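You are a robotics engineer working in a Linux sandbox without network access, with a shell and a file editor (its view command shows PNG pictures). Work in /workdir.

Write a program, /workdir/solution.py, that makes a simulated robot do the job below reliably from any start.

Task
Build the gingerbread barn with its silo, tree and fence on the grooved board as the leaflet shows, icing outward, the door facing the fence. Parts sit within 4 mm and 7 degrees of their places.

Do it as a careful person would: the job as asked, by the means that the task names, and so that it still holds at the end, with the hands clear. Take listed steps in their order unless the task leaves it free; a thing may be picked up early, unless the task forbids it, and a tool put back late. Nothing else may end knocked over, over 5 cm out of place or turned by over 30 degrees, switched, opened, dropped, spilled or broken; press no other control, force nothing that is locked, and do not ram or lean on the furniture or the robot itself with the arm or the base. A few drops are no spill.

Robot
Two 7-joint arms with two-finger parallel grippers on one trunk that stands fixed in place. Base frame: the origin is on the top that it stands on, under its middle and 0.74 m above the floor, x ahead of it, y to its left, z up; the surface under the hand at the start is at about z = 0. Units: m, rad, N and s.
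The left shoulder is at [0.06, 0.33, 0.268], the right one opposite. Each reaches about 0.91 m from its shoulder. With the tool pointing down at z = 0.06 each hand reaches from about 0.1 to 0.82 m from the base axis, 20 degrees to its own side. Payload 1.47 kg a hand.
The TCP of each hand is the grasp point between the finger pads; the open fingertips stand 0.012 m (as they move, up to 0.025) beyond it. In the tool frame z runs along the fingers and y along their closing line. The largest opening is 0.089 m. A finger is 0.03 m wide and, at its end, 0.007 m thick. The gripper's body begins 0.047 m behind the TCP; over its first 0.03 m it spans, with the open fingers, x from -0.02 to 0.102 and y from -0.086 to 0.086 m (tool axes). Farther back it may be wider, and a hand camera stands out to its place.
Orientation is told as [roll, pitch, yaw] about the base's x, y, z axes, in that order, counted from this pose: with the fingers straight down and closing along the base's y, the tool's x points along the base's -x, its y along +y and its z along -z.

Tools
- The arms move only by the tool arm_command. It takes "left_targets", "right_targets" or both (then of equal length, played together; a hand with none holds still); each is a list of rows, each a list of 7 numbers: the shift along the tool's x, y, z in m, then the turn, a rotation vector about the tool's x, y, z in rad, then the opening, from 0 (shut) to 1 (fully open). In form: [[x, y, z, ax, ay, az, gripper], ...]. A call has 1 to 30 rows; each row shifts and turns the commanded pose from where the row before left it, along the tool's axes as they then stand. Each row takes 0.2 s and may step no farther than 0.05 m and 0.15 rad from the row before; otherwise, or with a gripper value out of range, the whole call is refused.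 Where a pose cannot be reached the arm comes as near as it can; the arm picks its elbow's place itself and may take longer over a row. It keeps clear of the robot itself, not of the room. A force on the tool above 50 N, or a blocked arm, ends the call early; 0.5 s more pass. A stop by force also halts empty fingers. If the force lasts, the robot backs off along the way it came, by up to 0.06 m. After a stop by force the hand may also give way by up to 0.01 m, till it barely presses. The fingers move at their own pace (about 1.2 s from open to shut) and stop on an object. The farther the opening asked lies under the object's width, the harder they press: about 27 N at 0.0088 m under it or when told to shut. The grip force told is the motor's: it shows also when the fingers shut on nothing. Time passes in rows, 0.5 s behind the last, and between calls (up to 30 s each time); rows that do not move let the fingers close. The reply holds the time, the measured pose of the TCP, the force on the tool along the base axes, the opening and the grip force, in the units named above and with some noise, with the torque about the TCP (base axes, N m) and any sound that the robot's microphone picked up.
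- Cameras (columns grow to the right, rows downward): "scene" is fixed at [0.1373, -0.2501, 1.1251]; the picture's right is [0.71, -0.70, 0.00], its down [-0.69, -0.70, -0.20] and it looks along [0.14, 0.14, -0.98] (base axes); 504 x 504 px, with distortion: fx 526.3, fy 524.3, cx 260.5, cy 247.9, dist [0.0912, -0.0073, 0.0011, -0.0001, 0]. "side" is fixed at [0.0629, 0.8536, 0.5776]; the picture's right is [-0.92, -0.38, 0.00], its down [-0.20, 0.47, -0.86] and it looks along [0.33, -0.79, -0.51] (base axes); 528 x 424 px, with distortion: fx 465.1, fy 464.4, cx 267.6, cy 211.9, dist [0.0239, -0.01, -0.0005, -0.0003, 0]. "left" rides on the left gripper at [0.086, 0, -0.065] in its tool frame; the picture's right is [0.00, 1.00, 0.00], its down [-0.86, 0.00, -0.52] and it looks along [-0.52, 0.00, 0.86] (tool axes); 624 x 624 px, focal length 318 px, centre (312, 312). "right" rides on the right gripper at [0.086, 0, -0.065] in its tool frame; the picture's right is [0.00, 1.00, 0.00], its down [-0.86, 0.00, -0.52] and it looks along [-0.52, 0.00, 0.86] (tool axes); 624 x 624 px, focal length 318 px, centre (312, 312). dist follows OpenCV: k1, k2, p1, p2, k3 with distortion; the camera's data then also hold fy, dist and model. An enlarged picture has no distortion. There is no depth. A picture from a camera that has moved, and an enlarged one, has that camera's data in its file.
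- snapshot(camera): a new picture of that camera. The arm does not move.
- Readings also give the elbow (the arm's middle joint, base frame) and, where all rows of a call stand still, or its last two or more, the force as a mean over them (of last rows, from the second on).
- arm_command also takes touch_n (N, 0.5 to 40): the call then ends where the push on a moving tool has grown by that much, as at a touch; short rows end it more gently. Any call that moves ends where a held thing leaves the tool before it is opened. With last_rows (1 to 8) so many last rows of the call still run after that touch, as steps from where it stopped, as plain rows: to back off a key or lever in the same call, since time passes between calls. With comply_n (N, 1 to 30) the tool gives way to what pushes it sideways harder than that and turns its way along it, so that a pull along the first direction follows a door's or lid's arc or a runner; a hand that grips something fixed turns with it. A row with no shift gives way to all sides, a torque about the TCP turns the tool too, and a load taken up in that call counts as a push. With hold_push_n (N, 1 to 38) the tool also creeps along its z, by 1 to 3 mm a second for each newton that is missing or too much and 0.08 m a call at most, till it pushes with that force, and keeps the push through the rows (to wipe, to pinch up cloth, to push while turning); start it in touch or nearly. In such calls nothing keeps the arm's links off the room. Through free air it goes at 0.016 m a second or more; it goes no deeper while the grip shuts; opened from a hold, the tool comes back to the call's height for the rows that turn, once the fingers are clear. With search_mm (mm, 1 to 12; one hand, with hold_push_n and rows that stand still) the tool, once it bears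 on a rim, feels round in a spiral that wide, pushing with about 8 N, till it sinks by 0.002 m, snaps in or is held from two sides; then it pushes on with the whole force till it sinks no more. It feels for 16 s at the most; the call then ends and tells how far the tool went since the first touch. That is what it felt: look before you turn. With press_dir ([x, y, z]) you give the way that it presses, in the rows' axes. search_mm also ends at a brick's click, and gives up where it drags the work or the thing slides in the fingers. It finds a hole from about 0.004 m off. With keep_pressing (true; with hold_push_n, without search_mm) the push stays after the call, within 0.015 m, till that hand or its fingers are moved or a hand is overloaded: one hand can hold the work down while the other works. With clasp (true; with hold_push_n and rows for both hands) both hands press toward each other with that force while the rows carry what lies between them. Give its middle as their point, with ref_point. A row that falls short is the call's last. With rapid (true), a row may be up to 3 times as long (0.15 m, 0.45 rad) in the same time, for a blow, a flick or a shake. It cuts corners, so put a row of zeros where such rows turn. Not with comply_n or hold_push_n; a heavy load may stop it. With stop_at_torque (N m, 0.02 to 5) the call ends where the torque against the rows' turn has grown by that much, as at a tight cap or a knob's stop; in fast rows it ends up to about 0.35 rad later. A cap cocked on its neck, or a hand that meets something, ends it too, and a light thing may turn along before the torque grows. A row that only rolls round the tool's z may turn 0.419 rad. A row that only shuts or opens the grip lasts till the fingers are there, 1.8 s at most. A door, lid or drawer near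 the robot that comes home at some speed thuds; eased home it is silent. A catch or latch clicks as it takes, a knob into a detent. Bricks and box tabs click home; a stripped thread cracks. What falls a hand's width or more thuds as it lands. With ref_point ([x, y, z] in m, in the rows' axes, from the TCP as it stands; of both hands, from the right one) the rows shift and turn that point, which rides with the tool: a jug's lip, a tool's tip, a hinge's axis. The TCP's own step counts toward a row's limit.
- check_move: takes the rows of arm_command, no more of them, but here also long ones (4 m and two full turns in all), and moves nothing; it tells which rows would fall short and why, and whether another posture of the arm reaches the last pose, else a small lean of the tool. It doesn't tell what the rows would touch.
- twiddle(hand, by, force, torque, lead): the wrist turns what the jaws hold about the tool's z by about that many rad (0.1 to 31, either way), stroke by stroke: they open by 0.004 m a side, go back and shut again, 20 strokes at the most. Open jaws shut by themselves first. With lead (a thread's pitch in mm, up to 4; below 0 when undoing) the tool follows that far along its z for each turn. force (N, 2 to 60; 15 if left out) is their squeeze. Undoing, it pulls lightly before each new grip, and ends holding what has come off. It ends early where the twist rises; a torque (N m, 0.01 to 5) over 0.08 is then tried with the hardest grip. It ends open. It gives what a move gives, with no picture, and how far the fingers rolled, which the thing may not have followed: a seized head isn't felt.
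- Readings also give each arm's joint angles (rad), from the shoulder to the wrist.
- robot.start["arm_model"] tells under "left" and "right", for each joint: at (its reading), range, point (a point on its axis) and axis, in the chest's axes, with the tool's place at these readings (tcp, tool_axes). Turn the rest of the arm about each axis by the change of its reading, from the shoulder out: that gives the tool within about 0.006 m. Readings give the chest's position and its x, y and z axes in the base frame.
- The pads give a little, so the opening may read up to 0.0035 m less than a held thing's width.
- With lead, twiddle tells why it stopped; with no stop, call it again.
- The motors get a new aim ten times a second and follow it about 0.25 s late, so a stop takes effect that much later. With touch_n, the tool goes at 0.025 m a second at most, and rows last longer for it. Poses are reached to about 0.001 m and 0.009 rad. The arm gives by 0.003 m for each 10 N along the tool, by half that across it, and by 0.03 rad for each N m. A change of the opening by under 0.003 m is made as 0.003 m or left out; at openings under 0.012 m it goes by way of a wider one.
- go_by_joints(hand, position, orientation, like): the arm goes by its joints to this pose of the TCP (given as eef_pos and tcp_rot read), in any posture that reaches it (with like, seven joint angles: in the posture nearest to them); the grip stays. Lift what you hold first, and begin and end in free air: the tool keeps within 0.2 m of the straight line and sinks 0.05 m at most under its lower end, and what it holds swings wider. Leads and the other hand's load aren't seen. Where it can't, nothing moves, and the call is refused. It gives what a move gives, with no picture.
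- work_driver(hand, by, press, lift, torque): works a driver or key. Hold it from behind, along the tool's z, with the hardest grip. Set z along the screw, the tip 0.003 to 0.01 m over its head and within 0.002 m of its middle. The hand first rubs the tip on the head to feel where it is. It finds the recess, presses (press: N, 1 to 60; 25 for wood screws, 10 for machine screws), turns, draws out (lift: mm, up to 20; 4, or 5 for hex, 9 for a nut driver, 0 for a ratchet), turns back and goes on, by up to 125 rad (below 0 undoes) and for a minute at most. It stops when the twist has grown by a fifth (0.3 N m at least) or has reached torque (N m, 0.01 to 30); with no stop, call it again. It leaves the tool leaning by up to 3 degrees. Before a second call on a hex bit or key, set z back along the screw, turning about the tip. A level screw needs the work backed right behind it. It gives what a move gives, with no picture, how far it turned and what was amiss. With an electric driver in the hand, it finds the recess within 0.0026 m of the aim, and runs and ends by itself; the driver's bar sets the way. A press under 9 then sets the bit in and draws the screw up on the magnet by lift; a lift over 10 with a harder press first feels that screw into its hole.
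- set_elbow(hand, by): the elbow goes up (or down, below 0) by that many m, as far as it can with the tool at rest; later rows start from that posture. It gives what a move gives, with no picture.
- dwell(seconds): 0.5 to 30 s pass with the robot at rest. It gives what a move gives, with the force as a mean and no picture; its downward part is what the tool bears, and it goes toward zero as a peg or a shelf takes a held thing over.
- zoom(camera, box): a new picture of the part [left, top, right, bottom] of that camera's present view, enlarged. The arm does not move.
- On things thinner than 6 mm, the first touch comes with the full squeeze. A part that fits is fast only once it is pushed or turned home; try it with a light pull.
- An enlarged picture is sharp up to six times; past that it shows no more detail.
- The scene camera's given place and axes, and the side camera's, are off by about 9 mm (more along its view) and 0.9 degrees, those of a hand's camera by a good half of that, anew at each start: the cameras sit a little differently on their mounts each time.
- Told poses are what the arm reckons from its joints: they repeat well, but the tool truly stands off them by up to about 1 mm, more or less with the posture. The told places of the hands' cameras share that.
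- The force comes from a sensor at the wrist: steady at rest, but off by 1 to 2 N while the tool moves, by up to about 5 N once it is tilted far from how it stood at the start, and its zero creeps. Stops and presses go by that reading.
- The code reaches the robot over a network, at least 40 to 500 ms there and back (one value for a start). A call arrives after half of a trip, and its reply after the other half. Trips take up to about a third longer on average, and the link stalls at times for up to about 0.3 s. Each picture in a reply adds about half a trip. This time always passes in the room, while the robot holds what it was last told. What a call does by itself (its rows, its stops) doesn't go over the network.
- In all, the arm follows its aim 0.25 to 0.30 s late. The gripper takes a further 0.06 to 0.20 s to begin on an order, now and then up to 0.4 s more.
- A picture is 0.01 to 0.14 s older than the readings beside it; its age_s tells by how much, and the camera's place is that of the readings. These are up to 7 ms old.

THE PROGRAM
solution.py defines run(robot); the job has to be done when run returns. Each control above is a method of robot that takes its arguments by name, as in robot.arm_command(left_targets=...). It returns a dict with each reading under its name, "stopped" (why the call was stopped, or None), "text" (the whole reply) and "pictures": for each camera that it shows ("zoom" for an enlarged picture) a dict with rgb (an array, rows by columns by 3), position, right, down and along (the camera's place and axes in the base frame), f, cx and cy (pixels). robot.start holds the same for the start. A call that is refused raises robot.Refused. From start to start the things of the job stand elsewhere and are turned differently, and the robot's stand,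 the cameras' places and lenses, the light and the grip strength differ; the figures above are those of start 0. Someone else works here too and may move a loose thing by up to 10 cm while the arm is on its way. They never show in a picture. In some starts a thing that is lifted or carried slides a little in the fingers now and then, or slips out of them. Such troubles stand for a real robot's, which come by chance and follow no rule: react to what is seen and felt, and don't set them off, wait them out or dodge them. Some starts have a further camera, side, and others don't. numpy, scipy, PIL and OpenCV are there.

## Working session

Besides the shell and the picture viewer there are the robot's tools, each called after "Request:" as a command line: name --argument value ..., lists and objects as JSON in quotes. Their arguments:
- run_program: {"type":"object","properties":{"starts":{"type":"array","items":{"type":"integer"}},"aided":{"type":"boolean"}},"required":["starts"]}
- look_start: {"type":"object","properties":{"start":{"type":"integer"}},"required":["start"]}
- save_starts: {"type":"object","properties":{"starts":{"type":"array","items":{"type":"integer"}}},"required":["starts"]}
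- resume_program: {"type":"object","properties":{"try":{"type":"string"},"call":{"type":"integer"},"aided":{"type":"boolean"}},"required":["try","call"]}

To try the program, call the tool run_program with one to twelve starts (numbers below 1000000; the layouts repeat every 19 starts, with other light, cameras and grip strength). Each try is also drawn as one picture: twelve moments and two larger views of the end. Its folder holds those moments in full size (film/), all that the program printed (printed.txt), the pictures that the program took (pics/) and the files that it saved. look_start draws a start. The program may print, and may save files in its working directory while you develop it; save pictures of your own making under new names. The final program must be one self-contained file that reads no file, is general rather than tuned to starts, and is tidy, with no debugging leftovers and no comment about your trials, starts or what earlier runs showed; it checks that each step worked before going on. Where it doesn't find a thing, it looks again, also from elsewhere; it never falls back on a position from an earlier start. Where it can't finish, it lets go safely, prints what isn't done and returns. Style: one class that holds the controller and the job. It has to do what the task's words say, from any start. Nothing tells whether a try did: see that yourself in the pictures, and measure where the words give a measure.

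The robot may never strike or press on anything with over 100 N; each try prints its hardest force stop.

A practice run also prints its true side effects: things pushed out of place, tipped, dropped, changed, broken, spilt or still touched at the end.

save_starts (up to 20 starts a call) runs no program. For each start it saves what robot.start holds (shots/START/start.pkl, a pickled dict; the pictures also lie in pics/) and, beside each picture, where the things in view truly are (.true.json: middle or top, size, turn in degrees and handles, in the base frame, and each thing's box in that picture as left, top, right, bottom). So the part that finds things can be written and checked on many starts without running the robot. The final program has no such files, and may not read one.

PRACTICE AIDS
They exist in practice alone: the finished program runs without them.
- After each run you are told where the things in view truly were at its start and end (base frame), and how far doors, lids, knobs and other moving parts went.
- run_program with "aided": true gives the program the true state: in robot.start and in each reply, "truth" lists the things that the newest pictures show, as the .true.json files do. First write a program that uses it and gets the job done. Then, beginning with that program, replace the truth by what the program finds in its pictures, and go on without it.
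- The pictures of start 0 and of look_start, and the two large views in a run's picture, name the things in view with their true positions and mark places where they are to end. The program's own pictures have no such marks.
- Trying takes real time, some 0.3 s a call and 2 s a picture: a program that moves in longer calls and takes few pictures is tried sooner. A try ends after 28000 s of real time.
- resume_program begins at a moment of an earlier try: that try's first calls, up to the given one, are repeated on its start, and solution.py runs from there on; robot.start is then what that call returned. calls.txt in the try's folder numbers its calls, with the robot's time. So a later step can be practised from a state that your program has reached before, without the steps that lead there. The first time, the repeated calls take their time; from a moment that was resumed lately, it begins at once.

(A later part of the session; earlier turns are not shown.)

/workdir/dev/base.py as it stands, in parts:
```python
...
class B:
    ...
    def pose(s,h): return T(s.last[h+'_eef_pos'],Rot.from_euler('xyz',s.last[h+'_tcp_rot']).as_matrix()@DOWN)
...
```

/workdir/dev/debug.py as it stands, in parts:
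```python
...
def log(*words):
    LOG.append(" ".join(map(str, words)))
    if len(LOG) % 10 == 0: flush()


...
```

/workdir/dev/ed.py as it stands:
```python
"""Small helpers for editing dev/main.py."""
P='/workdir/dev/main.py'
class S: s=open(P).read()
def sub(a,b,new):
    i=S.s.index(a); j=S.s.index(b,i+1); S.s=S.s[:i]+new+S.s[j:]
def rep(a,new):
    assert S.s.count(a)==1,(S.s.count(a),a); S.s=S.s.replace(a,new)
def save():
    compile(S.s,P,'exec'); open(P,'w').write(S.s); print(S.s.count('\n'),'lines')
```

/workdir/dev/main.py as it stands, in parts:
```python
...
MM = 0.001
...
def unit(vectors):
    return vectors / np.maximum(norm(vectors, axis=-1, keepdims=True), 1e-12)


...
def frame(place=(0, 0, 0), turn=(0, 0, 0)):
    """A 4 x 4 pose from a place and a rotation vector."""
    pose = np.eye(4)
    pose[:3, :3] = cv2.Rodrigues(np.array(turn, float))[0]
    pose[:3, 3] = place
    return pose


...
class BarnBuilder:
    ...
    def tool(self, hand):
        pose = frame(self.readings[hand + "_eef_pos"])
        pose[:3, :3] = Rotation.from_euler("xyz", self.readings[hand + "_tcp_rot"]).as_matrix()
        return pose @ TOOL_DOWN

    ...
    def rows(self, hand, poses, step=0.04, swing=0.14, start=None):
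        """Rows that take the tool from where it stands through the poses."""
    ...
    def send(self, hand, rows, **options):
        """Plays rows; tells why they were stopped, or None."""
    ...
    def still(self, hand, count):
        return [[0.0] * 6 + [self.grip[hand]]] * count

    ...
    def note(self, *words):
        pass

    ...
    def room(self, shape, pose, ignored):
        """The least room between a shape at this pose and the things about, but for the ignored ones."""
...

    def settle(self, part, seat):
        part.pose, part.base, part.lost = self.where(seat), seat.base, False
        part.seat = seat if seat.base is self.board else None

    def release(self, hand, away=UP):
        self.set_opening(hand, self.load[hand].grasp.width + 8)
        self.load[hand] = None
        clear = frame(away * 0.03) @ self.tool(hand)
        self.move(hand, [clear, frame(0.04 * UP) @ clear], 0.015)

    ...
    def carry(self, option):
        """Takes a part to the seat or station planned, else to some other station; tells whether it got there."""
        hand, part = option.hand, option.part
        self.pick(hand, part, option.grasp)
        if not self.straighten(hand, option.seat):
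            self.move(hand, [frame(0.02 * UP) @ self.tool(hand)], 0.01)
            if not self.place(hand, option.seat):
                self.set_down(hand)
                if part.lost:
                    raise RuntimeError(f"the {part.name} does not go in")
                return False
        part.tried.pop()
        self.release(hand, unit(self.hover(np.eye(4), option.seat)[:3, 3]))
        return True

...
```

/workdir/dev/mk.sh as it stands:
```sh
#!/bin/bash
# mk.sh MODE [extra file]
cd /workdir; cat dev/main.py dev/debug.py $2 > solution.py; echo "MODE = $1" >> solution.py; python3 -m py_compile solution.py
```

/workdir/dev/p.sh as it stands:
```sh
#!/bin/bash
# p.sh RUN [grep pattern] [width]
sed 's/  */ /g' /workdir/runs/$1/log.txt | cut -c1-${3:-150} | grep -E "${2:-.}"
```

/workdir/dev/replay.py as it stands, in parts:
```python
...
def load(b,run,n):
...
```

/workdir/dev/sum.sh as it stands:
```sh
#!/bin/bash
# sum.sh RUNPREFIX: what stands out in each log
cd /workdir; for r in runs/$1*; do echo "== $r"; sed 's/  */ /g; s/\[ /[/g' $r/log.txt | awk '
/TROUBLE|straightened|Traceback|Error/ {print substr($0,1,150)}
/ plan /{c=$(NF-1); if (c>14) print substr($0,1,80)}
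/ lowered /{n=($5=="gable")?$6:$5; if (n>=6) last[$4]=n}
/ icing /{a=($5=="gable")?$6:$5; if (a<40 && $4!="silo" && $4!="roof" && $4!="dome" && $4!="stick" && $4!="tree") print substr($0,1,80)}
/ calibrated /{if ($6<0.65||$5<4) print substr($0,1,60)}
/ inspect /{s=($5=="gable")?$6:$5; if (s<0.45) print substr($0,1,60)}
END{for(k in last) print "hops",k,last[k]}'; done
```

Request:
run_program --starts '[70,71,72,73,74,75,76,77]' --aided false

```text
start 70: the program ran to its end; ended at 992 s after 549 calls; force stops 0; side effects: none; picture: runs/055_start70/film.png
truly, at the start (base frame, m): grooved cake board middle [0.358, 0.217, 0.01], turned -172.0 degrees; door gable middle [0.299, 0.403, 0.055], turned -89.0 degrees; window gable middle [0.233, 0.01, 0.055], turned -69.0 degrees; gingerbread wall middle [0.247, 0.403, 0.034], turned -89.0 degrees; gingerbread roof middle [0.249, 0.562, 0.012], turned 54.0 degrees; gingerbread wall middle [0.185, -0.009, 0.034], turned -69.0 degrees; gingerbread roof middle [0.381, -0.123, 0.012], turned -161.0 degrees; peppermint stick middle [0.492, 0.471, 0.02], turned -175.0 degrees; gingerbread silo middle [0.372, -0.229, 0.043], turned 100.0 degrees; candy dome middle [0.376, -0.004, 0.015], turned -27.0 degrees; gingerbread tree middle [0.137, -0.028, 0.044], turned -69.0 degrees; gingerbread fence middle [0.195, 0.402, 0.025], turned -89.0 degrees; candy rest middle [0.492, 0.471, 0.01], turned -85.0 degrees; biscuit rest middle [0.247, 0.403, 0.009], turned -89.0 degrees; gingerbread leaflet middle [0.629, 0.19, 0.133], turned -88.0 degrees; biscuit rest middle [0.185, -0.009, 0.009], turned -69.0 degrees
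truly, at the end (base frame, m): grooved cake board middle [0.358, 0.217, 0.01], turned -172.0 degrees; door gable middle [0.392, 0.245, 0.057], turned -171.0 degrees; window gable middle [0.406, 0.152, 0.057], turned 8.0 degrees; gingerbread wall middle [0.359, 0.193, 0.036], turned -82.0 degrees; gingerbread roof middle [0.435, 0.203, 0.092], turned -171.0 degrees; gingerbread wall middle [0.441, 0.204, 0.036], turned 99.0 degrees; gingerbread roof middle [0.364, 0.194, 0.092], turned -171.0 degrees; peppermint stick middle [0.399, 0.199, 0.113], turned 8.0 degrees; gingerbread silo middle [0.291, 0.161, 0.051], turned 148.0 degrees; candy dome middle [0.292, 0.16, 0.102], turned -27.0 degrees; gingerbread tree middle [0.277, 0.245, 0.046], turned 8.0 degrees; gingerbread fence middle [0.385, 0.294, 0.027], turned 9.0 degrees
The barn is built.
seated 11 hops 14 slides [('roof', '3'), ('wall', '7')]

start 71: the program ran to its end; ended at 930 s after 538 calls; force stops 0; side effects: none; picture: runs/055_start71/film.png
truly, at the start (base frame, m): grooved cake board middle [0.252, 0.194, 0.01], turned 165.0 degrees; door gable middle [0.305, 0.414, 0.055], turned -76.0 degrees; window gable middle [0.312, -0.039, 0.055], turned -96.0 degrees; gingerbread wall middle [0.254, 0.402, 0.034], turned -76.0 degrees; gingerbread roof middle [0.144, 0.566, 0.012], turned 165.0 degrees; gingerbread wall middle [0.26, -0.034, 0.034], turned -96.0 degrees; gingerbread roof middle [0.05, -0.199, 0.012], turned -47.0 degrees; peppermint stick middle [0.308, 0.608, 0.02], turned -149.0 degrees; gingerbread silo middle [0.303, -0.185, 0.043], turned 7.0 degrees; candy dome middle [0.416, 0.002, 0.015], turned 24.0 degrees; gingerbread tree middle [0.208,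 -0.029, 0.044], turned -96.0 degrees; gingerbread fence middle [0.204, 0.389, 0.025], turned -76.0 degrees; biscuit rest middle [0.26, -0.034, 0.009], turned -96.0 degrees; gingerbread leaflet middle [0.554, 0.271, 0.133], turned -96.0 degrees; candy rest middle [0.308, 0.608, 0.01], turned -59.0 degrees
truly, at the end (base frame, m): grooved cake board middle [0.252, 0.194, 0.01], turned 165.0 degrees; door gable middle [0.295, 0.207, 0.057], turned 165.0 degrees; window gable middle [0.269, 0.115, 0.057], turned -15.0 degrees; gingerbread wall middle [0.322, 0.15, 0.036], turned 74.0 degrees; gingerbread roof middle [0.316, 0.152, 0.092], turned -15.0 degrees; gingerbread wall middle [0.242, 0.172, 0.036], turned -105.0 degrees; gingerbread roof middle [0.247, 0.169, 0.092], turned 165.0 degrees; peppermint stick middle [0.282, 0.161, 0.113], turned 165.0 degrees; gingerbread silo middle [0.168, 0.169, 0.051], turned 47.0 degrees; candy dome middle [0.168, 0.169, 0.102], turned 64.0 degrees; gingerbread tree middle [0.189, 0.253, 0.046], turned 165.0 degrees; gingerbread fence middle [0.307, 0.253, 0.027], turned -16.0 degrees
The barn is built.
seated 11 hops 11 slides [('roof', '6')]

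start 72: the program ran to its end; ended at 832 s after 482 calls; force stops 0; side effects: none; picture: runs/055_start72/film.png
truly, at the start (base frame, m): grooved cake board middle [0.288, 0.147, 0.01], turned -93.0 degrees; door gable middle [0.448, 0.377, 0.055], turned -90.0 degrees; window gable middle [0.27, -0.055, 0.055], turned -97.0 degrees; gingerbread wall middle [0.396, 0.377, 0.034], turned -90.0 degrees; gingerbread roof middle [0.2, 0.548, 0.012], turned -20.0 degrees; gingerbread wall middle [0.218, -0.049, 0.034], turned -97.0 degrees; gingerbread roof middle [0.347, -0.271, 0.012], turned 63.0 degrees; peppermint stick middle [0.303, 0.555, 0.02], turned 160.0 degrees; gingerbread silo middle [0.456, -0.114, 0.043], turned -152.0 degrees; candy dome middle [0.381, -0.051, 0.015], turned 172.0 degrees; gingerbread tree middle [0.167, -0.043, 0.044], turned -97.0 degrees; gingerbread fence middle [0.344, 0.377, 0.025], turned -90.0 degrees; gingerbread leaflet middle [0.608, 0.193, 0.133], turned -95.0 degrees; biscuit rest middle [0.396, 0.377, 0.009], turned -90.0 degrees; biscuit rest middle [0.218, -0.049, 0.009], turned -97.0 degrees; mixing bowl middle [0.585, -0.35, 0.058], turned -90.0 degrees
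truly, at the end (base frame, m): grooved cake board middle [0.288, 0.147, 0.01], turned -93.0 degrees; door gable middle [0.267, 0.186, 0.057], turned -93.0 degrees; window gable middle [0.361, 0.181, 0.057], turned 87.0 degrees; gingerbread wall middle [0.316, 0.226, 0.036], turned 177.0 degrees; gingerbread roof middle [0.316, 0.219, 0.092], turned -93.0 degrees; gingerbread wall middle [0.312, 0.143, 0.036], turned -3.0 degrees; gingerbread roof middle [0.313, 0.148, 0.092], turned 87.0 degrees; peppermint stick middle [0.313, 0.184, 0.113], turned -93.0 degrees; gingerbread silo middle [0.331, 0.071, 0.051], turned -131.0 degrees; candy dome middle [0.33, 0.07, 0.102], turned -166.0 degrees; gingerbread tree middle [0.244, 0.074, 0.046], turned -93.0 degrees; gingerbread fence middle [0.218, 0.188, 0.027], turned 87.0 degrees
The barn is built.
seated 11 hops 14 slides []

start 73: the program ran to its end; ended at 931 s after 534 calls; force stops 0; side effects: none; picture: runs/055_start73/film.png
truly, at the start (base frame, m): grooved cake board middle [0.253, 0.035, 0.01], turned 163.0 degrees; door gable middle [0.427, 0.249, 0.055], turned -83.0 degrees; window gable middle [0.357, -0.171, 0.055], turned -90.0 degrees; gingerbread wall middle [0.375, 0.243, 0.034], turned -83.0 degrees; gingerbread roof middle [0.255, 0.418, 0.012], turned 25.0 degrees; gingerbread wall middle [0.305, -0.171, 0.034], turned -90.0 degrees; gingerbread roof middle [0.292, -0.439, 0.012], turned 174.0 degrees; peppermint stick middle [0.377, 0.447, 0.02], turned -178.0 degrees; gingerbread silo middle [0.267, -0.266, 0.043], turned -97.0 degrees; candy dome middle [0.444, -0.136, 0.015], turned 47.0 degrees; gingerbread tree middle [0.253, -0.171, 0.044], turned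 -90.0 degrees; gingerbread fence middle [0.324, 0.237, 0.025], turned -83.0 degrees; biscuit rest middle [0.305, -0.171, 0.009], turned -90.0 degrees; mixing bowl middle [0.585, -0.45, 0.058], turned -90.0 degrees; gingerbread leaflet middle [0.62, 0.127, 0.133], turned -85.0 degrees; biscuit rest middle [0.375, 0.243, 0.009], turned -83.0 degrees
truly, at the end (base frame, m): grooved cake board middle [0.253, 0.035, 0.01], turned 163.0 degrees; door gable middle [0.296, 0.047, 0.057], turned 163.0 degrees; window gable middle [0.268, -0.044, 0.057], turned -17.0 degrees; gingerbread wall middle [0.323, -0.01, 0.036], turned 73.0 degrees; gingerbread roof middle [0.316, -0.009, 0.092], turned 163.0 degrees; gingerbread wall middle [0.243, 0.014, 0.036], turned -107.0 degrees; gingerbread roof middle [0.249, 0.012, 0.092], turned -17.0 degrees; peppermint stick middle [0.282, 0.001, 0.113], turned -17.0 degrees; gingerbread silo middle [0.169, 0.013, 0.051], turned -41.0 degrees; candy dome middle [0.169, 0.013, 0.102], turned 94.0 degrees; gingerbread tree middle [0.192, 0.096, 0.046], turned -17.0 degrees; gingerbread fence middle [0.311, 0.093, 0.027], turned -17.0 degrees
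The barn is built.
seated 11 hops 14 slides [('roof', '5'), ('wall', '8'), ('window', '4')]

start 74: the program ran to its end; ended at 1240 s after 613 calls; force stops 0; side effects: none; picture: runs/055_start74/film.png
truly, at the start (base frame, m): grooved cake board middle [0.213, 0.078, 0.01], turned -5.0 degrees; door gable middle [0.326, 0.298, 0.055], turned -70.0 degrees; window gable middle [0.335, -0.15, 0.055], turned -115.0 degrees; gingerbread wall middle [0.277, 0.28, 0.034], turned -70.0 degrees; gingerbread roof middle [0.188, 0.558, 0.012], turned -174.0 degrees; gingerbread wall middle [0.287, -0.128, 0.034], turned -115.0 degrees; gingerbread roof middle [0.36, -0.317, 0.012], turned 136.0 degrees; peppermint stick middle [0.413, 0.513, 0.02], turned -155.0 degrees; gingerbread silo middle [0.367, -0.446, 0.043], turned 80.0 degrees; candy dome middle [0.411, -0.12, 0.015], turned 7.0 degrees; gingerbread tree middle [0.24, -0.106, 0.044], turned -115.0 degrees; gingerbread fence middle [0.228, 0.263, 0.025], turned -70.0 degrees; gingerbread leaflet middle [0.602, 0.057, 0.133], turned -86.0 degrees; biscuit rest middle [0.277, 0.28, 0.009], turned -70.0 degrees; biscuit rest middle [0.287, -0.128, 0.009], turned -115.0 degrees; mixing bowl middle [0.585, -0.4, 0.058], turned -90.0 degrees
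truly, at the end (base frame, m): grooved cake board middle [0.213, 0.078, 0.01], turned -5.0 degrees; door gable middle [0.173, 0.058, 0.057], turned -5.0 degrees; window gable middle [0.182, 0.153, 0.057], turned 175.0 degrees; gingerbread wall middle [0.219, 0.101, 0.036], turned 85.0 degrees; gingerbread roof middle [0.142, 0.108, 0.092], turned -5.0 degrees; gingerbread wall middle [0.136, 0.11, 0.036], turned -95.0 degrees; gingerbread roof middle [0.213, 0.103, 0.092], turned 175.0 degrees; peppermint stick middle [0.178, 0.106, 0.113], turned 175.0 degrees; gingerbread silo middle [0.29, 0.117, 0.051], turned 160.0 degrees; candy dome middle [0.291, 0.117, 0.102], turned 33.0 degrees; gingerbread tree middle [0.285, 0.031, 0.046], turned 175.0 degrees; gingerbread fence middle [0.169, 0.01, 0.027], turned 175.0 degrees
Setback: the left hand did not arrive (stopped in row 7 (left hand): the held thing left the tool; the commanded pose is now the measured one).
The barn is built.
seated 11 hops 23 slides [('silo', '12'), ('tree', '3')]

start 75: the program ran to its end; ended at 844 s after 489 calls; force stops 0; side effects: none; picture: runs/055_start75/film.png
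truly, at the start (base frame, m): grooved cake board middle [0.308, 0.144, 0.01], turned -84.0 degrees; door gable middle [0.423, 0.386, 0.055], turned -80.0 degrees; window gable middle [0.421, -0.084, 0.055], turned -104.0 degrees; gingerbread wall middle [0.372, 0.376, 0.034], turned -80.0 degrees; gingerbread roof middle [0.055, 0.221, 0.012], turned -89.0 degrees; gingerbread wall middle [0.37, -0.071, 0.034], turned -104.0 degrees; gingerbread roof middle [0.345, -0.272, 0.012], turned 179.0 degrees; peppermint stick middle [0.336, 0.523, 0.02], turned 162.0 degrees; gingerbread silo middle [0.239, -0.021, 0.043], turned -130.0 degrees; candy dome middle [0.158, -0.132, 0.015], turned -168.0 degrees; gingerbread tree middle [0.32, -0.059, 0.044], turned -104.0 degrees; gingerbread fence middle [0.321, 0.367, 0.025], turned -80.0 degrees; biscuit rest middle [0.37, -0.071, 0.009], turned -104.0 degrees; gingerbread leaflet middle [0.576, 0.124, 0.133], turned -88.0 degrees; biscuit rest middle [0.372, 0.376, 0.009], turned -80.0 degrees; mixing bowl middle [0.585, -0.35, 0.058], turned -90.0 degrees
truly, at the end (base frame, m): grooved cake board middle [0.308, 0.144, 0.01], turned -85.0 degrees; door gable middle [0.282, 0.18, 0.057], turned -84.0 degrees; window gable middle [0.375, 0.189, 0.057], turned 95.0 degrees; gingerbread wall middle [0.325, 0.226, 0.036], turned -175.0 degrees; gingerbread roof middle [0.326, 0.22, 0.092], turned -84.0 degrees; gingerbread wall middle [0.333, 0.142, 0.036], turned 5.0 degrees; gingerbread roof middle [0.333, 0.149, 0.092], turned -84.0 degrees; peppermint stick middle [0.329, 0.184, 0.113], turned 95.0 degrees; gingerbread silo middle [0.362, 0.074, 0.051], turned -111.0 degrees; candy dome middle [0.362, 0.074,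 0.102], turned -143.0 degrees; gingerbread tree middle [0.276, 0.065, 0.046], turned -84.0 degrees; gingerbread fence middle [0.233, 0.175, 0.027], turned 95.0 degrees
The barn is built.
seated 11 hops 19 slides [('tree', '4')]

start 76: the program ran to its end; ended at 902 s after 488 calls; force stops 0; side effects: none; picture: runs/055_start76/film.png
truly, at the start (base frame, m): grooved cake board middle [0.315, 0.054, 0.01], turned -83.0 degrees; door gable middle [0.377, 0.279, 0.055], turned -94.0 degrees; window gable middle [0.317, -0.193, 0.055], turned -96.0 degrees; gingerbread wall middle [0.325, 0.282, 0.034], turned -94.0 degrees; gingerbread roof middle [0.103, 0.193, 0.012], turned -34.0 degrees; gingerbread wall middle [0.265, -0.187, 0.034], turned -96.0 degrees; gingerbread roof middle [0.378, -0.464, 0.012], turned -71.0 degrees; peppermint stick middle [0.353, 0.419, 0.02], turned 170.0 degrees; gingerbread silo middle [0.439, -0.202, 0.043], turned -44.0 degrees; candy dome middle [0.434, -0.113, 0.015], turned -171.0 degrees; gingerbread tree middle [0.214, -0.181, 0.044], turned -96.0 degrees; gingerbread fence middle [0.274, 0.286, 0.025], turned -94.0 degrees; gingerbread leaflet middle [0.614, 0.113, 0.133], turned -96.0 degrees; biscuit rest middle [0.265, -0.187, 0.009], turned -96.0 degrees; biscuit rest middle [0.325, 0.282, 0.009], turned -94.0 degrees; candy rest middle [0.353, 0.419, 0.01], turned -100.0 degrees
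truly, at the end (base frame, m): grooved cake board middle [0.315, 0.054, 0.01], turned -83.0 degrees; door gable middle [0.286, 0.089, 0.057], turned -83.0 degrees; window gable middle [0.38, 0.101, 0.057], turned 98.0 degrees; gingerbread wall middle [0.328, 0.135, 0.036], turned -172.0 degrees; gingerbread roof middle [0.338, 0.06, 0.092], turned 97.0 degrees; gingerbread wall middle [0.339, 0.053, 0.036], turned 7.0 degrees; gingerbread roof middle [0.329, 0.13, 0.092], turned 97.0 degrees; peppermint stick middle [0.334, 0.095, 0.113], turned 97.0 degrees; gingerbread silo middle [0.37, -0.014, 0.051], turned -24.0 degrees; candy dome middle [0.369, -0.014, 0.102], turned -171.0 degrees; gingerbread tree middle [0.285, -0.026, 0.046], turned -83.0 degrees; gingerbread fence middle [0.239, 0.082, 0.027], turned 97.0 degrees
The barn is built.
seated 11 hops 15 slides []

start 77: the program ran to its end; ended at 1001 s after 595 calls; force stops 0; side effects: none; picture: runs/055_start77/film.png
truly, at the start (base frame, m): grooved cake board middle [0.203, 0.157, 0.01], turned 86.0 degrees; door gable middle [0.395, 0.346, 0.055], turned -100.0 degrees; window gable middle [0.418, -0.079, 0.055], turned -114.0 degrees; gingerbread wall middle [0.344, 0.355, 0.034], turned -100.0 degrees; gingerbread roof middle [0.198, 0.504, 0.012], turned -140.0 degrees; gingerbread wall middle [0.371, -0.058, 0.034], turned -114.0 degrees; gingerbread roof middle [0.133, -0.126, 0.012], turned -164.0 degrees; peppermint stick middle [0.485, 0.44, 0.02], turned -174.0 degrees; gingerbread silo middle [0.392, -0.193, 0.043], turned 122.0 degrees; candy dome middle [0.211, -0.274, 0.015], turned 164.0 degrees; gingerbread tree middle [0.323, -0.038, 0.044], turned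 -114.0 degrees; gingerbread fence middle [0.293, 0.365, 0.025], turned -100.0 degrees; gingerbread leaflet middle [0.585, 0.146, 0.133], turned -92.0 degrees; biscuit rest middle [0.371, -0.058, 0.009], turned -114.0 degrees; biscuit rest middle [0.344, 0.355, 0.009], turned -100.0 degrees; candy rest middle [0.485, 0.44, 0.01], turned -84.0 degrees
truly, at the end (base frame, m): grooved cake board middle [0.203, 0.157, 0.01], turned 86.0 degrees; door gable middle [0.223, 0.117, 0.057], turned 85.0 degrees; window gable middle [0.129, 0.124, 0.057], turned -94.0 degrees; gingerbread wall middle [0.18, 0.162, 0.036], turned 175.0 degrees; gingerbread roof middle [0.174, 0.085, 0.092], turned -95.0 degrees; gingerbread wall middle [0.173, 0.079, 0.036], turned -4.0 degrees; gingerbread roof middle [0.18, 0.156, 0.092], turned 85.0 degrees; peppermint stick middle [0.178, 0.121, 0.113], turned -95.0 degrees; gingerbread silo middle [0.163, 0.234, 0.051], turned -169.0 degrees; candy dome middle [0.162, 0.234, 0.102], turned 139.0 degrees; gingerbread tree middle [0.249, 0.229, 0.046], turned -94.0 degrees; gingerbread fence middle [0.272, 0.113, 0.027], turned -94.0 degrees
The barn is built.
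seated 11 hops 13 slides []
```

```bash
cd /workdir && dev/sum.sh 055
```

```text
== runs/055_start70
[311 t=552.8] straightened door gable [106. 1.85 -3.93]
[360 t=641.2] plan roof left 0 16.29 28
== runs/055_start71
== runs/055_start72
== runs/055_start73
== runs/055_start74
[309 t=614.7] TROUBLE the left hand did not arrive (stopped in row 7 (left hand): the held thing left the tool; the commanded pose is now the measured
hops silo 12
== runs/055_start75
== runs/055_start76
== runs/055_start77
[348 t=582.9] straightened door gable [77. -0.12 -6.48]
```

```bash
cd /workdir && for s in 70 77; do echo == $s; dev/p.sh 055_start$s "plan (wall|door)|lowered (wall|door)|SLID (wall|door)|inspect (door|wall)|straight|gripped door" 120 | head -24; done; echo == 74; dev/p.sh 055_start74 "plan silo|lowered silo|SLID silo|in hand silo" 110 | awk 'NR<8 || /lowered/' | head -24
```

```text
== 70
[163 t=307.0] plan door gable left 0 0.85 0
[174 t=322.9] gripped door gable 6.8 5.5
[182 t=339.5] lowered door gable 0 True 0.0392 [0. 0. 0.] [-0.33 0.31 0.04]
[186 t=343.6] inspect door gable 0.9783 [0.09 0.45 0.01] [ 0.43 -0.44 1.78]
[190 t=349.9] plan wall left 0 5.347 40
[209 t=380.9] lowered wall 0 True 28.31 [0. 0. 0.] [-0.17 0.04 28.31]
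[220 t=397.1] lowered wall 0 True 3.074 [-0. -0. 0.] [-0.09 0.36 3.07]
[227 t=407.0] plan wall left 0 0.927 0
[247 t=441.9] lowered wall 0 True 0.1459 [0. 0. 0.] [-0.65 0.63 0.15]
[251 t=446.1] inspect wall 0.9149 [ 0. 0.36 -0. ] [-8.14 0. 0.26]
[255 t=453.5] plan wall left 0 1.492 20
[271 t=477.0] SLID wall 7
[275 t=488.9] lowered wall 0 True 10.4 [0. 0. 0.] [-0.11 -0.31 10.4 ]
[279 t=501.5] lowered wall 1 True -0.0967 [-0.89 -0.13 -0. ] [-0.48 0.46 -0.1 ]
[283 t=505.9] inspect wall 1 [-0.06 0.14 0.02] [-2.99 -0.02 0.5 ]
[295 t=527.1] inspect wall 0.85 [-0.51 0.46 -0.11] [-7.41 0.13 0. ]
[295 t=527.1] inspect wall 0.9897 [-0.06 -0.09 1.22] [-5.05 -0.05 6.61]
[295 t=527.1] inspect door gable 0.8949 [-0.17 0.59 0.89] [99.57 -0.11 0.91]
[299 t=533.2] plan door gable left 0 0.03237 0
[310 t=550.1] gripped door gable 6.8 5.6
[311 t=552.8] straightened door gable [106. 1.85 -3.93]
[315 t=557.0] inspect door gable 0.9671 [0.78 0.5 0.16] [-3.06 0.25 -0.03]
[327 t=579.6] inspect wall 0.8115 [-1.03 0.44 -0.14] [-5.66 0.2 -0.93]
[327 t=579.6] inspect wall 0.9588 [-0.06 -0.06 1.02] [-6.06 -0.81 4.14]
== 77
[159 t=281.4] plan door gable left 0 0.3117 0
[170 t=297.4] gripped door gable 6.7 6.3
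[179 t=315.7] lowered door gable 0 True 0.7011 [0. 0. 0.] [ 0.16 -0.23 0.7 ]
[183 t=319.9] inspect door gable 0.9825 [0.29 0.51 0.19] [-0.96 -1.1 3.06]
[190 t=334.4] plan wall right 0 1.237 20
[220 t=381.4] lowered wall 0 True 0.7132 [0. 0. 0.] [0.14 0.52 0.71]
[224 t=385.7] inspect wall 1 [0. 0.38 0.01] [-8.56 0.07 2.61]
[231 t=400.9] plan wall left 0 4.323 40
[258 t=440.6] lowered wall 0 True 59.02 [0. 0. 0.] [-0.99 -0.33 59.02]
[269 t=457.7] lowered wall 0 True 0.8109 [-0. 0. 0.] [0.55 0.34 0.81]
[279 t=476.2] plan wall right 0 1.085 0
[307 t=522.0] lowered wall 0 True 0.1212 [0. 0. 0.] [ 0.4 -0.53 0.12]
[311 t=526.5] inspect wall 0.9649 [-0. 0.06 0.01] [-1.3 0.01 -2.38]
[324 t=546.4] inspect wall 0.9892 [ 0. -0.11 0.43] [-0.06 -0.19 4.25]
[324 t=546.4] inspect wall 0.8421 [0.01 0.12 0.19] [-0.81 -0.8 -7.94]
[324 t=546.4] inspect door gable 0.947 [-0.15 0.39 0.53] [66.88 1.13 0.32]
[328 t=554.2] plan door gable right 0 0.01485 0
[339 t=570.7] gripped door gable 6.5 20
[343 t=575.7] gripped door gable 6.5 19.1
[347 t=580.7] gripped door gable 6.5 19.2
[348 t=582.9] straightened door gable [77. -0.12 -6.48]
[352 t=587.1] inspect door gable 0.9257 [-0.16 0.4 0.11] [-2.59 0.53 -6.01]
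[365 t=607.8] inspect wall 1 [ 0. -0.12 1. ] [-3.65 -0.36 5.36]
[365 t=607.8] inspect wall 0.9505 [0.01 0.08 0.02] [-3.19 -0.38 -7.5 ]
== 74
[449 t=917.3] plan silo right 0 1.17 15
[461 t=939.2] SLID silo 12
[461 t=939.2] in hand silo 0.8467 [-0.94 0.67 1.4 ] [-10.08 6.13 -2.43]
[463 t=943.0] in hand silo 0.8623 [-0.95 0.67 1.41] [-10.31 6.33 -1.66]
[465 t=945.6] in hand silo 0.8686 [-0.96 0.69 1.42] [-10.67 6.4 -1.55]
[466 t=950.8] lowered silo 0 True 10.54 [0. 0. 0.] [-0.72 -0.23 10.54]
[468 t=952.2] in hand silo 0.8815 [-1.41 0.59 1.32] [-9.15 -0.4 -1.18]
[469 t=956.8] lowered silo 1 True 10.04 [ 0.64 0.29 -0. ] [-0.95 0.07 10.04]
[472 t=963.3] lowered silo 2 True 9.683 [-0.64 -0.29 0. ] [0.64 0.41 9.68]
[477 t=972.6] lowered silo 3 True 9.279 [ 0.57 -0.41 0. ] [-0.57 0.46 9.28]
[480 t=979.0] lowered silo 4 True 10.51 [ 0.06 0.7 -0. ] [-0.51 -0.32 10.51]
[483 t=985.7] lowered silo 5 True 8.979 [-0.06 -0.7 0. ] [0.47 0.45 8.98]
[488 t=995.1] lowered silo 6 True 10.29 [-0.57 0.41 -0. ] [-0.04 -0.97 10.29]
[493 t=1004.4] lowered silo 7 True 9.182 [ 1.21 -0.11 0. ] [-0.98 0.84 9.18]
[496 t=1010.5] lowered silo 8 True 10.72 [ 0.7 0.99 -0. ] [-0.98 -0.37 10.72]
[499 t=1017.0] lowered silo 9 True 9.398 [-0.7 -0.99 0. ] [1.03 0.73 9.4 ]
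[502 t=1023.0] lowered silo 10 True 9.928 [-1.21 0.11 -0. ] [0.87 0.39 9.93]
[507 t=1031.9] lowered silo 11 True 10.7 [1.27 0.59 0. ] [-1.86 0.3 10.7 ]
[510 t=1040.3] lowered silo 12 True -0.1894 [-1.27 -0.59 -0. ] [ 0.98 0.12 -0.19]
```

```bash
cd /workdir && cat > dev/wallstat.py <<'E'
import glob,re,sys,collections
st=collections.defaultdict(collections.Counter); rows=[]
for f in sorted(glob.glob('/workdir/runs/0[4-9][0-9]_*/log.txt')):
    if int(f.split('/')[-2][:3])<int(sys.argv[1]): continue
    cur=None
    for l in open(f):
        l=re.sub(r'[\[\]]',' ',l).split()
        if len(l)<4: continue
        if l[2]=='plan': cur=dict(hand=l[-4],cost=l[-1],slid=False,name=l[3],first=True)
        if cur and cur['name']=='wall':
            if l[2]=='SLID': cur['slid']=True
            if l[2]=='lowered' and cur['first']:
                cur['first']=False; h=float(l[6]); k='in' if h<5 else 'rim' if h<14 else 'wedged' if h<55 else 'gable'
                st[(cur['cost'],cur['slid'])][k]+=1
                if k in('wedged','gable'): rows.append((f.split('/')[-2],l[0],cur['hand'],cur['cost'],cur['slid'],k,l[-3:]))
for k in sorted(st): print(k,dict(st[k]))
for r in rows: print(*r)
E
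python3 dev/wallstat.py 40
```

```text
('0', False) {'in': 39, 'gable': 1, 'rim': 1}
('0', True) {'in': 5, 'wedged': 1, 'gable': 1}
('20', False) {'in': 36, 'rim': 2, 'gable': 6}
('20', True) {'in': 3, 'rim': 1}
('40', False) {'in': 13, 'rim': 5, 'gable': 4, 'wedged': 1}
('40', True) {'in': 1}
('55', False) {'in': 3}
041_start14 330 right 0 False gable ['0.37', '0.27', '65.75']
046_start45 264 right 20 False gable ['-0.63', '-0.53', '63.17']
046_start46 257 right 20 False gable ['-0.56', '-0.79', '63.17']
046_start59 273 right 40 False gable ['0.12', '-0.01', '65.22']
046_start59 316 right 20 False gable ['-0.23', '-0.54', '63.55']
046_start59 354 right 40 False gable ['0.08', '0.21', '65.28']
048_start49 251 left 20 False gable ['0.43', '-0.43', '62.93']
048_start50 244 left 20 False gable ['-0.57', '-0.22', '63.71']
051_start116 641 right 40 False gable ['-0.68', '-0.26', '58.1']
051_start68 210 left 20 False gable ['-0.', '-0.29', '63.7']
051_start68 253 right 0 True wedged ['-0.45', '0.15', '54.43']
051_start79 459 left 0 True gable ['0.38', '-1.08', '58.74']
055_start70 209 left 40 False wedged ['-0.17', '0.04', '28.31']
055_start77 258 left 40 False gable ['-0.99', '-0.33', '59.02']
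```

```bash
cd /workdir && python3 - <<'E'
import sys; sys.path.insert(0,'dev')
from ed import *
rep('''        part.tried.pop()
        self.release(hand, unit(''','''        if part.kind == "gable" and part.seat:
            self.spread(hand)
        part.tried.pop()
        self.release(hand, unit(''')
rep('''    def settle(self, part, seat):
''','''    def spread(self, hand):
        """Eases a gable to the outer side of its groove, which leaves the walls more room."""
        outward = self.load[hand].pose[:3, :3] @ (0, -1.2 * MM, 1.2 * MM)
        self.send(hand, self.rows(hand, [frame(outward) @ self.tool(hand)]) + self.still(hand, 2))
        self.note("spread", self.readings[hand + "_contact_force"])

    def settle(self, part, seat):
''')
save()
E
cat > dev/x_walls.py <<'E'
class Walls(Debug):
    """Practice only: stops once the walls stand."""
    def install(self, part):
        if part.kind == "roof": raise SystemError("walls done")
        super().install(part)
E
dev/mk.sh Walls dev/x_walls.py
```

```text
1626 lines
```

Request:
run_program --starts '[70,77,116,68,49,46]' --aided false

```text
start 70: the program ran to its end; ended at 464 s after 260 calls; force stops 0; side effects: none; picture: runs/056_start70/film.png
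truly, at the start (base frame, m): grooved cake board middle [0.358, 0.217, 0.01], turned -172.0 degrees; door gable middle [0.299, 0.403, 0.055], turned -89.0 degrees; window gable middle [0.233, 0.01, 0.055], turned -69.0 degrees; gingerbread wall middle [0.247, 0.403, 0.034], turned -89.0 degrees; gingerbread roof middle [0.249, 0.562, 0.012], turned 54.0 degrees; gingerbread wall middle [0.185, -0.009, 0.034], turned -69.0 degrees; gingerbread roof middle [0.381, -0.123, 0.012], turned -161.0 degrees; peppermint stick middle [0.492, 0.471, 0.02], turned -175.0 degrees; gingerbread silo middle [0.372, -0.229, 0.043], turned 100.0 degrees; candy dome middle [0.376, -0.004, 0.015], turned -27.0 degrees; gingerbread tree middle [0.137, -0.028, 0.044], turned -69.0 degrees; gingerbread fence middle [0.195, 0.402, 0.025], turned -89.0 degrees; candy rest middle [0.492, 0.471, 0.01], turned -85.0 degrees; biscuit rest middle [0.247, 0.403, 0.009], turned -89.0 degrees; gingerbread leaflet middle [0.629, 0.19, 0.133], turned -88.0 degrees; biscuit rest middle [0.185, -0.009, 0.009], turned -69.0 degrees
truly, at the end (base frame, m): grooved cake board middle [0.358, 0.217, 0.01], turned -172.0 degrees; door gable middle [0.392, 0.246, 0.057], turned -172.0 degrees; window gable middle [0.406, 0.152, 0.057], turned 8.0 degrees; gingerbread wall middle [0.359, 0.192, 0.036], turned -81.0 degrees; gingerbread roof middle [0.249, 0.562, 0.012], turned 54.0 degrees; gingerbread wall middle [0.441, 0.205, 0.036], turned 98.0 degrees; gingerbread roof middle [0.381, -0.123, 0.012], turned -161.0 degrees; peppermint stick middle [0.492, 0.471, 0.02], turned -175.0 degrees; gingerbread silo middle [0.372, -0.229, 0.043], turned 100.0 degrees; candy dome middle [0.376, -0.004,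 0.015], turned -27.0 degrees; gingerbread tree middle [0.137, -0.028, 0.044], turned -69.0 degrees; gingerbread fence middle [0.195, 0.402, 0.025], turned -89.0 degrees; gingerbread leaflet middle [0.629, 0.19, 0.133], turned -88.0 degrees; biscuit rest middle [0.185, -0.009, 0.009], turned -69.0 degrees; biscuit rest middle [0.247, 0.403, 0.009], turned -89.0 degrees; candy rest middle [0.492, 0.471, 0.01], turned -85.0 degrees
EXC SystemError('walls done')
seated 4 hops 4 slides [('window', '4')]

start 77: the program ran to its end; ended at 707 s after 413 calls; force stops 0; side effects: none; picture: runs/056_start77/film.png
truly, at the start (base frame, m): grooved cake board middle [0.203, 0.157, 0.01], turned 86.0 degrees; door gable middle [0.395, 0.346, 0.055], turned -100.0 degrees; window gable middle [0.418, -0.079, 0.055], turned -114.0 degrees; gingerbread wall middle [0.344, 0.355, 0.034], turned -100.0 degrees; gingerbread roof middle [0.198, 0.504, 0.012], turned -140.0 degrees; gingerbread wall middle [0.371, -0.058, 0.034], turned -114.0 degrees; gingerbread roof middle [0.133, -0.126, 0.012], turned -164.0 degrees; peppermint stick middle [0.485, 0.44, 0.02], turned -174.0 degrees; gingerbread silo middle [0.392, -0.193, 0.043], turned 122.0 degrees; candy dome middle [0.211, -0.274, 0.015], turned 164.0 degrees; gingerbread tree middle [0.323, -0.038, 0.044], turned -114.0 degrees; gingerbread fence middle [0.293, 0.365, 0.025], turned -100.0 degrees; gingerbread leaflet middle [0.585, 0.146, 0.133], turned -92.0 degrees; biscuit rest middle [0.371, -0.058, 0.009], turned -114.0 degrees; biscuit rest middle [0.344, 0.355, 0.009], turned -100.0 degrees; candy rest middle [0.485, 0.44, 0.01], turned -84.0 degrees
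truly, at the end (base frame, m): grooved cake board middle [0.203, 0.157, 0.01], turned 86.0 degrees; door gable middle [0.223, 0.117, 0.057], turned 85.0 degrees; window gable middle [0.129, 0.124, 0.057], turned -94.0 degrees; gingerbread wall middle [0.18, 0.162, 0.036], turned 175.0 degrees; gingerbread roof middle [0.198, 0.504, 0.012], turned -140.0 degrees; gingerbread wall middle [0.173, 0.079, 0.036], turned -5.0 degrees; gingerbread roof middle [0.133, -0.126, 0.012], turned -164.0 degrees; peppermint stick middle [0.485, 0.44, 0.02], turned -174.0 degrees; gingerbread silo middle [0.392, -0.193, 0.043], turned 122.0 degrees; candy dome middle [0.211, -0.274, 0.015], turned 164.0 degrees; gingerbread tree middle [0.323, -0.038, 0.044], turned -113.0 degrees; gingerbread fence middle [0.293, 0.365, 0.025], turned -100.0 degrees; biscuit rest middle [0.371, -0.058, 0.009], turned -113.0 degrees; biscuit rest middle [0.344, 0.355, 0.009], turned -100.0 degrees
EXC SystemError('walls done')
seated 4 hops 18 slides []

start 116: the program ran to its end; ended at 1481 s after 870 calls; force stops 0; side effects: none; picture: runs/056_start116/film.png
truly, at the start (base frame, m): grooved cake board middle [0.228, -0.262, 0.01], turned 92.0 degrees; door gable middle [0.35, -0.072, 0.055], turned -87.0 degrees; window gable middle [0.275, -0.496, 0.055], turned -79.0 degrees; gingerbread wall middle [0.298, -0.075, 0.034], turned -87.0 degrees; gingerbread roof middle [0.428, 0.073, 0.012], turned -89.0 degrees; gingerbread wall middle [0.224, -0.506, 0.034], turned -79.0 degrees; gingerbread roof middle [-0.007, -0.501, 0.012], turned -162.0 degrees; peppermint stick middle [0.241, 0.062, 0.02], turned -177.0 degrees; gingerbread silo middle [-0.036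, -0.274, 0.043], turned -50.0 degrees; candy dome middle [0.231, -0.684, 0.015], turned 15.0 degrees; gingerbread tree middle [0.172, -0.516, 0.044], turned -79.0 degrees; gingerbread fence middle [0.246, -0.077, 0.025], turned -87.0 degrees; gingerbread leaflet middle [0.508, -0.23, 0.133], turned -91.0 degrees; biscuit rest middle [0.298, -0.075, 0.009], turned -87.0 degrees; candy rest middle [0.241, 0.062, 0.01], turned -87.0 degrees; enamel dough pan middle [0.485, 0.25, 0.038], turned -90.0 degrees
truly, at the end (base frame, m): grooved cake board middle [0.228, -0.262, 0.01], turned 92.0 degrees; door gable middle [0.253, -0.298, 0.057], turned 92.0 degrees; window gable middle [0.159, -0.302, 0.057], turned -87.0 degrees; gingerbread wall middle [0.204, -0.259, 0.036], turned -178.0 degrees; gingerbread roof middle [0.428, 0.073, 0.012], turned -89.0 degrees; gingerbread wall middle [0.208, -0.343, 0.036], turned 2.0 degrees; gingerbread roof middle [-0.007, -0.501, 0.012], turned -162.0 degrees; peppermint stick middle [0.241, 0.062, 0.02], turned -177.0 degrees; gingerbread silo middle [-0.036, -0.274, 0.043], turned -50.0 degrees; candy dome middle [0.33, 0.15, 0.015], turned 139.0 degrees; gingerbread tree middle [0.172, -0.516, 0.044], turned -79.0 degrees; gingerbread fence middle [0.246, -0.077, 0.025], turned -87.0 degrees; biscuit rest middle [0.298, -0.075, 0.009], turned -87.0 degrees; candy rest middle [0.241, 0.062, 0.01], turned -87.0 degrees; gingerbread leaflet middle [0.512, -0.231, 0.133], turned -92.0 degrees
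EXC SystemError('walls done')
seated 4 hops 35 slides []

start 68: the program ran to its end; ended at 530 s after 264 calls; force stops 0; side effects: none; picture: runs/056_start68/film.png
truly, at the start (base frame, m): grooved cake board middle [0.235, 0.149, 0.01], turned -81.0 degrees; door gable middle [0.296, 0.397, 0.055], turned -96.0 degrees; window gable middle [0.247, -0.115, 0.055], turned -112.0 degrees; gingerbread wall middle [0.244, 0.403, 0.034], turned -96.0 degrees; gingerbread roof middle [0.17, 0.579, 0.012], turned 138.0 degrees; gingerbread wall middle [0.199, -0.096, 0.034], turned -112.0 degrees; gingerbread roof middle [0.249, -0.252, 0.012], turned -54.0 degrees; peppermint stick middle [0.292, 0.548, 0.02], turned -154.0 degrees; gingerbread silo middle [0.405, 0.055, 0.043], turned -108.0 degrees; candy dome middle [0.36, -0.026, 0.015], turned 126.0 degrees; gingerbread tree middle [0.151, -0.076, 0.044], turned -112.0 degrees; gingerbread fence middle [0.192, 0.408, 0.025], turned -96.0 degrees; gingerbread leaflet middle [0.573, 0.186, 0.133], turned -88.0 degrees; candy rest middle [0.292, 0.548, 0.01], turned -64.0 degrees; biscuit rest middle [0.199, -0.096, 0.009], turned -112.0 degrees; mixing bowl middle [0.535, -0.35, 0.058], turned -90.0 degrees
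truly, at the end (base frame, m): grooved cake board middle [0.235, 0.149, 0.01], turned -81.0 degrees; door gable middle [0.206, 0.182, 0.057], turned -81.0 degrees; window gable middle [0.299, 0.198, 0.057], turned 99.0 degrees; gingerbread wall middle [0.245, 0.231, 0.036], turned -171.0 degrees; gingerbread roof middle [0.17, 0.579, 0.012], turned 138.0 degrees; gingerbread wall middle [0.259, 0.149, 0.036], turned 9.0 degrees; gingerbread roof middle [0.249, -0.252, 0.012], turned -54.0 degrees; peppermint stick middle [0.292, 0.548, 0.02], turned -154.0 degrees; gingerbread silo middle [0.405, 0.055, 0.043], turned -108.0 degrees; candy dome middle [0.36, -0.026, 0.015], turned 126.0 degrees; gingerbread tree middle [0.151, -0.076, 0.044], turned -112.0 degrees; gingerbread fence middle [0.192, 0.408, 0.025], turned -96.0 degrees; gingerbread leaflet middle [0.573, 0.186, 0.133], turned -88.0 degrees; biscuit rest middle [0.244, 0.403, 0.009], turned -96.0 degrees; biscuit rest middle [0.199, -0.096, 0.009], turned -112.0 degrees; candy rest middle [0.292, 0.548, 0.01], turned -64.0 degrees
EXC SystemError('walls done')
seated 4 hops 4 slides [('wall', '4')]

start 49: the program ran to its end; ended at 482 s after 269 calls; force stops 0; side effects: none; picture: runs/056_start49/film.png
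truly, at the start (base frame, m): grooved cake board middle [0.235, 0.149, 0.01], turned -81.0 degrees; door gable middle [0.296, 0.397, 0.055], turned -96.0 degrees; window gable middle [0.247, -0.115, 0.055], turned -112.0 degrees; gingerbread wall middle [0.244, 0.403, 0.034], turned -96.0 degrees; gingerbread roof middle [0.17, 0.579, 0.012], turned 138.0 degrees; gingerbread wall middle [0.199, -0.096, 0.034], turned -112.0 degrees; gingerbread roof middle [0.249, -0.252, 0.012], turned -54.0 degrees; peppermint stick middle [0.292, 0.548, 0.02], turned -154.0 degrees; gingerbread silo middle [0.405, 0.055, 0.043], turned -108.0 degrees; candy dome middle [0.36, -0.026, 0.015], turned 126.0 degrees; gingerbread tree middle [0.151, -0.076, 0.044], turned -112.0 degrees; gingerbread fence middle [0.192, 0.408, 0.025], turned -96.0 degrees; gingerbread leaflet middle [0.573, 0.185, 0.133], turned -88.0 degrees; candy rest middle [0.292, 0.548, 0.01], turned -64.0 degrees; biscuit rest middle [0.199, -0.096, 0.009], turned -112.0 degrees; biscuit rest middle [0.244, 0.403, 0.009], turned -96.0 degrees
truly, at the end (base frame, m): grooved cake board middle [0.235, 0.149, 0.01], turned -81.0 degrees; door gable middle [0.206, 0.183, 0.057], turned -81.0 degrees; window gable middle [0.299, 0.197, 0.057], turned 99.0 degrees; gingerbread wall middle [0.246, 0.232, 0.036], turned -171.0 degrees; gingerbread roof middle [0.17, 0.579, 0.012], turned 138.0 degrees; gingerbread wall middle [0.259, 0.149, 0.036], turned 9.0 degrees; gingerbread roof middle [0.249, -0.252, 0.012], turned -54.0 degrees; peppermint stick middle [0.292, 0.548, 0.02], turned -154.0 degrees; gingerbread silo middle [0.405, 0.055, 0.043], turned -108.0 degrees; candy dome middle [0.36, -0.026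, 0.015], turned 126.0 degrees; gingerbread tree middle [0.151, -0.076, 0.044], turned -112.0 degrees; gingerbread fence middle [0.192, 0.408, 0.025], turned -96.0 degrees; gingerbread leaflet middle [0.573, 0.185, 0.133], turned -88.0 degrees; biscuit rest middle [0.244, 0.403, 0.009], turned -96.0 degrees; biscuit rest middle [0.199, -0.096, 0.009], turned -112.0 degrees; candy rest middle [0.292, 0.548, 0.01], turned -64.0 degrees
EXC SystemError('walls done')
seated 4 hops 5 slides []

start 46: the program ran to its end; ended at 469 s after 264 calls; force stops 0; side effects: none; picture: runs/056_start46/film.png
truly, at the start (base frame, m): grooved cake board middle [0.349, 0.171, 0.01], turned -7.0 degrees; door gable middle [0.326, 0.388, 0.055], turned -115.0 degrees; window gable middle [0.364, -0.081, 0.055], turned -98.0 degrees; gingerbread wall middle [0.279, 0.41, 0.034], turned -115.0 degrees; gingerbread roof middle [0.262, 0.583, 0.012], turned 148.0 degrees; gingerbread wall middle [0.313, -0.074, 0.034], turned -98.0 degrees; gingerbread roof middle [0.162, -0.237, 0.012], turned -10.0 degrees; peppermint stick middle [0.406, 0.564, 0.02], turned -163.0 degrees; gingerbread silo middle [0.515, -0.119, 0.043], turned 21.0 degrees; candy dome middle [0.432, -0.05, 0.015], turned -125.0 degrees; gingerbread tree middle [0.261, -0.066, 0.044], turned -98.0 degrees; gingerbread fence middle [0.232, 0.432, 0.025], turned -115.0 degrees; biscuit rest middle [0.313, -0.074, 0.009], turned -98.0 degrees; gingerbread leaflet middle [0.63, 0.153, 0.133], turned -92.0 degrees; biscuit rest middle [0.279, 0.41, 0.009], turned -115.0 degrees; candy rest middle [0.406, 0.564, 0.01], turned -73.0 degrees
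truly, at the end (base frame, m): grooved cake board middle [0.349, 0.171, 0.01], turned -7.0 degrees; door gable middle [0.309, 0.152, 0.057], turned -7.0 degrees; window gable middle [0.32, 0.246, 0.057], turned 173.0 degrees; gingerbread wall middle [0.273, 0.204, 0.036], turned -97.0 degrees; gingerbread roof middle [0.262, 0.583, 0.012], turned 148.0 degrees; gingerbread wall middle [0.356, 0.194, 0.036], turned 83.0 degrees; gingerbread roof middle [0.162, -0.237, 0.012], turned -10.0 degrees; peppermint stick middle [0.406, 0.564, 0.02], turned -163.0 degrees; gingerbread silo middle [0.515, -0.119, 0.043], turned 21.0 degrees; candy dome middle [0.432, -0.05, 0.015], turned -125.0 degrees; gingerbread tree middle [0.261, -0.066, 0.044], turned -98.0 degrees; gingerbread fence middle [0.232, 0.432, 0.025], turned -115.0 degrees; biscuit rest middle [0.279, 0.41, 0.009], turned -115.0 degrees; gingerbread leaflet middle [0.63, 0.153, 0.133], turned -92.0 degrees; candy rest middle [0.406, 0.564, 0.01], turned -73.0 degrees; biscuit rest middle [0.313, -0.074, 0.009], turned -98.0 degrees
EXC SystemError('walls done')
seated 4 hops 4 slides []
```

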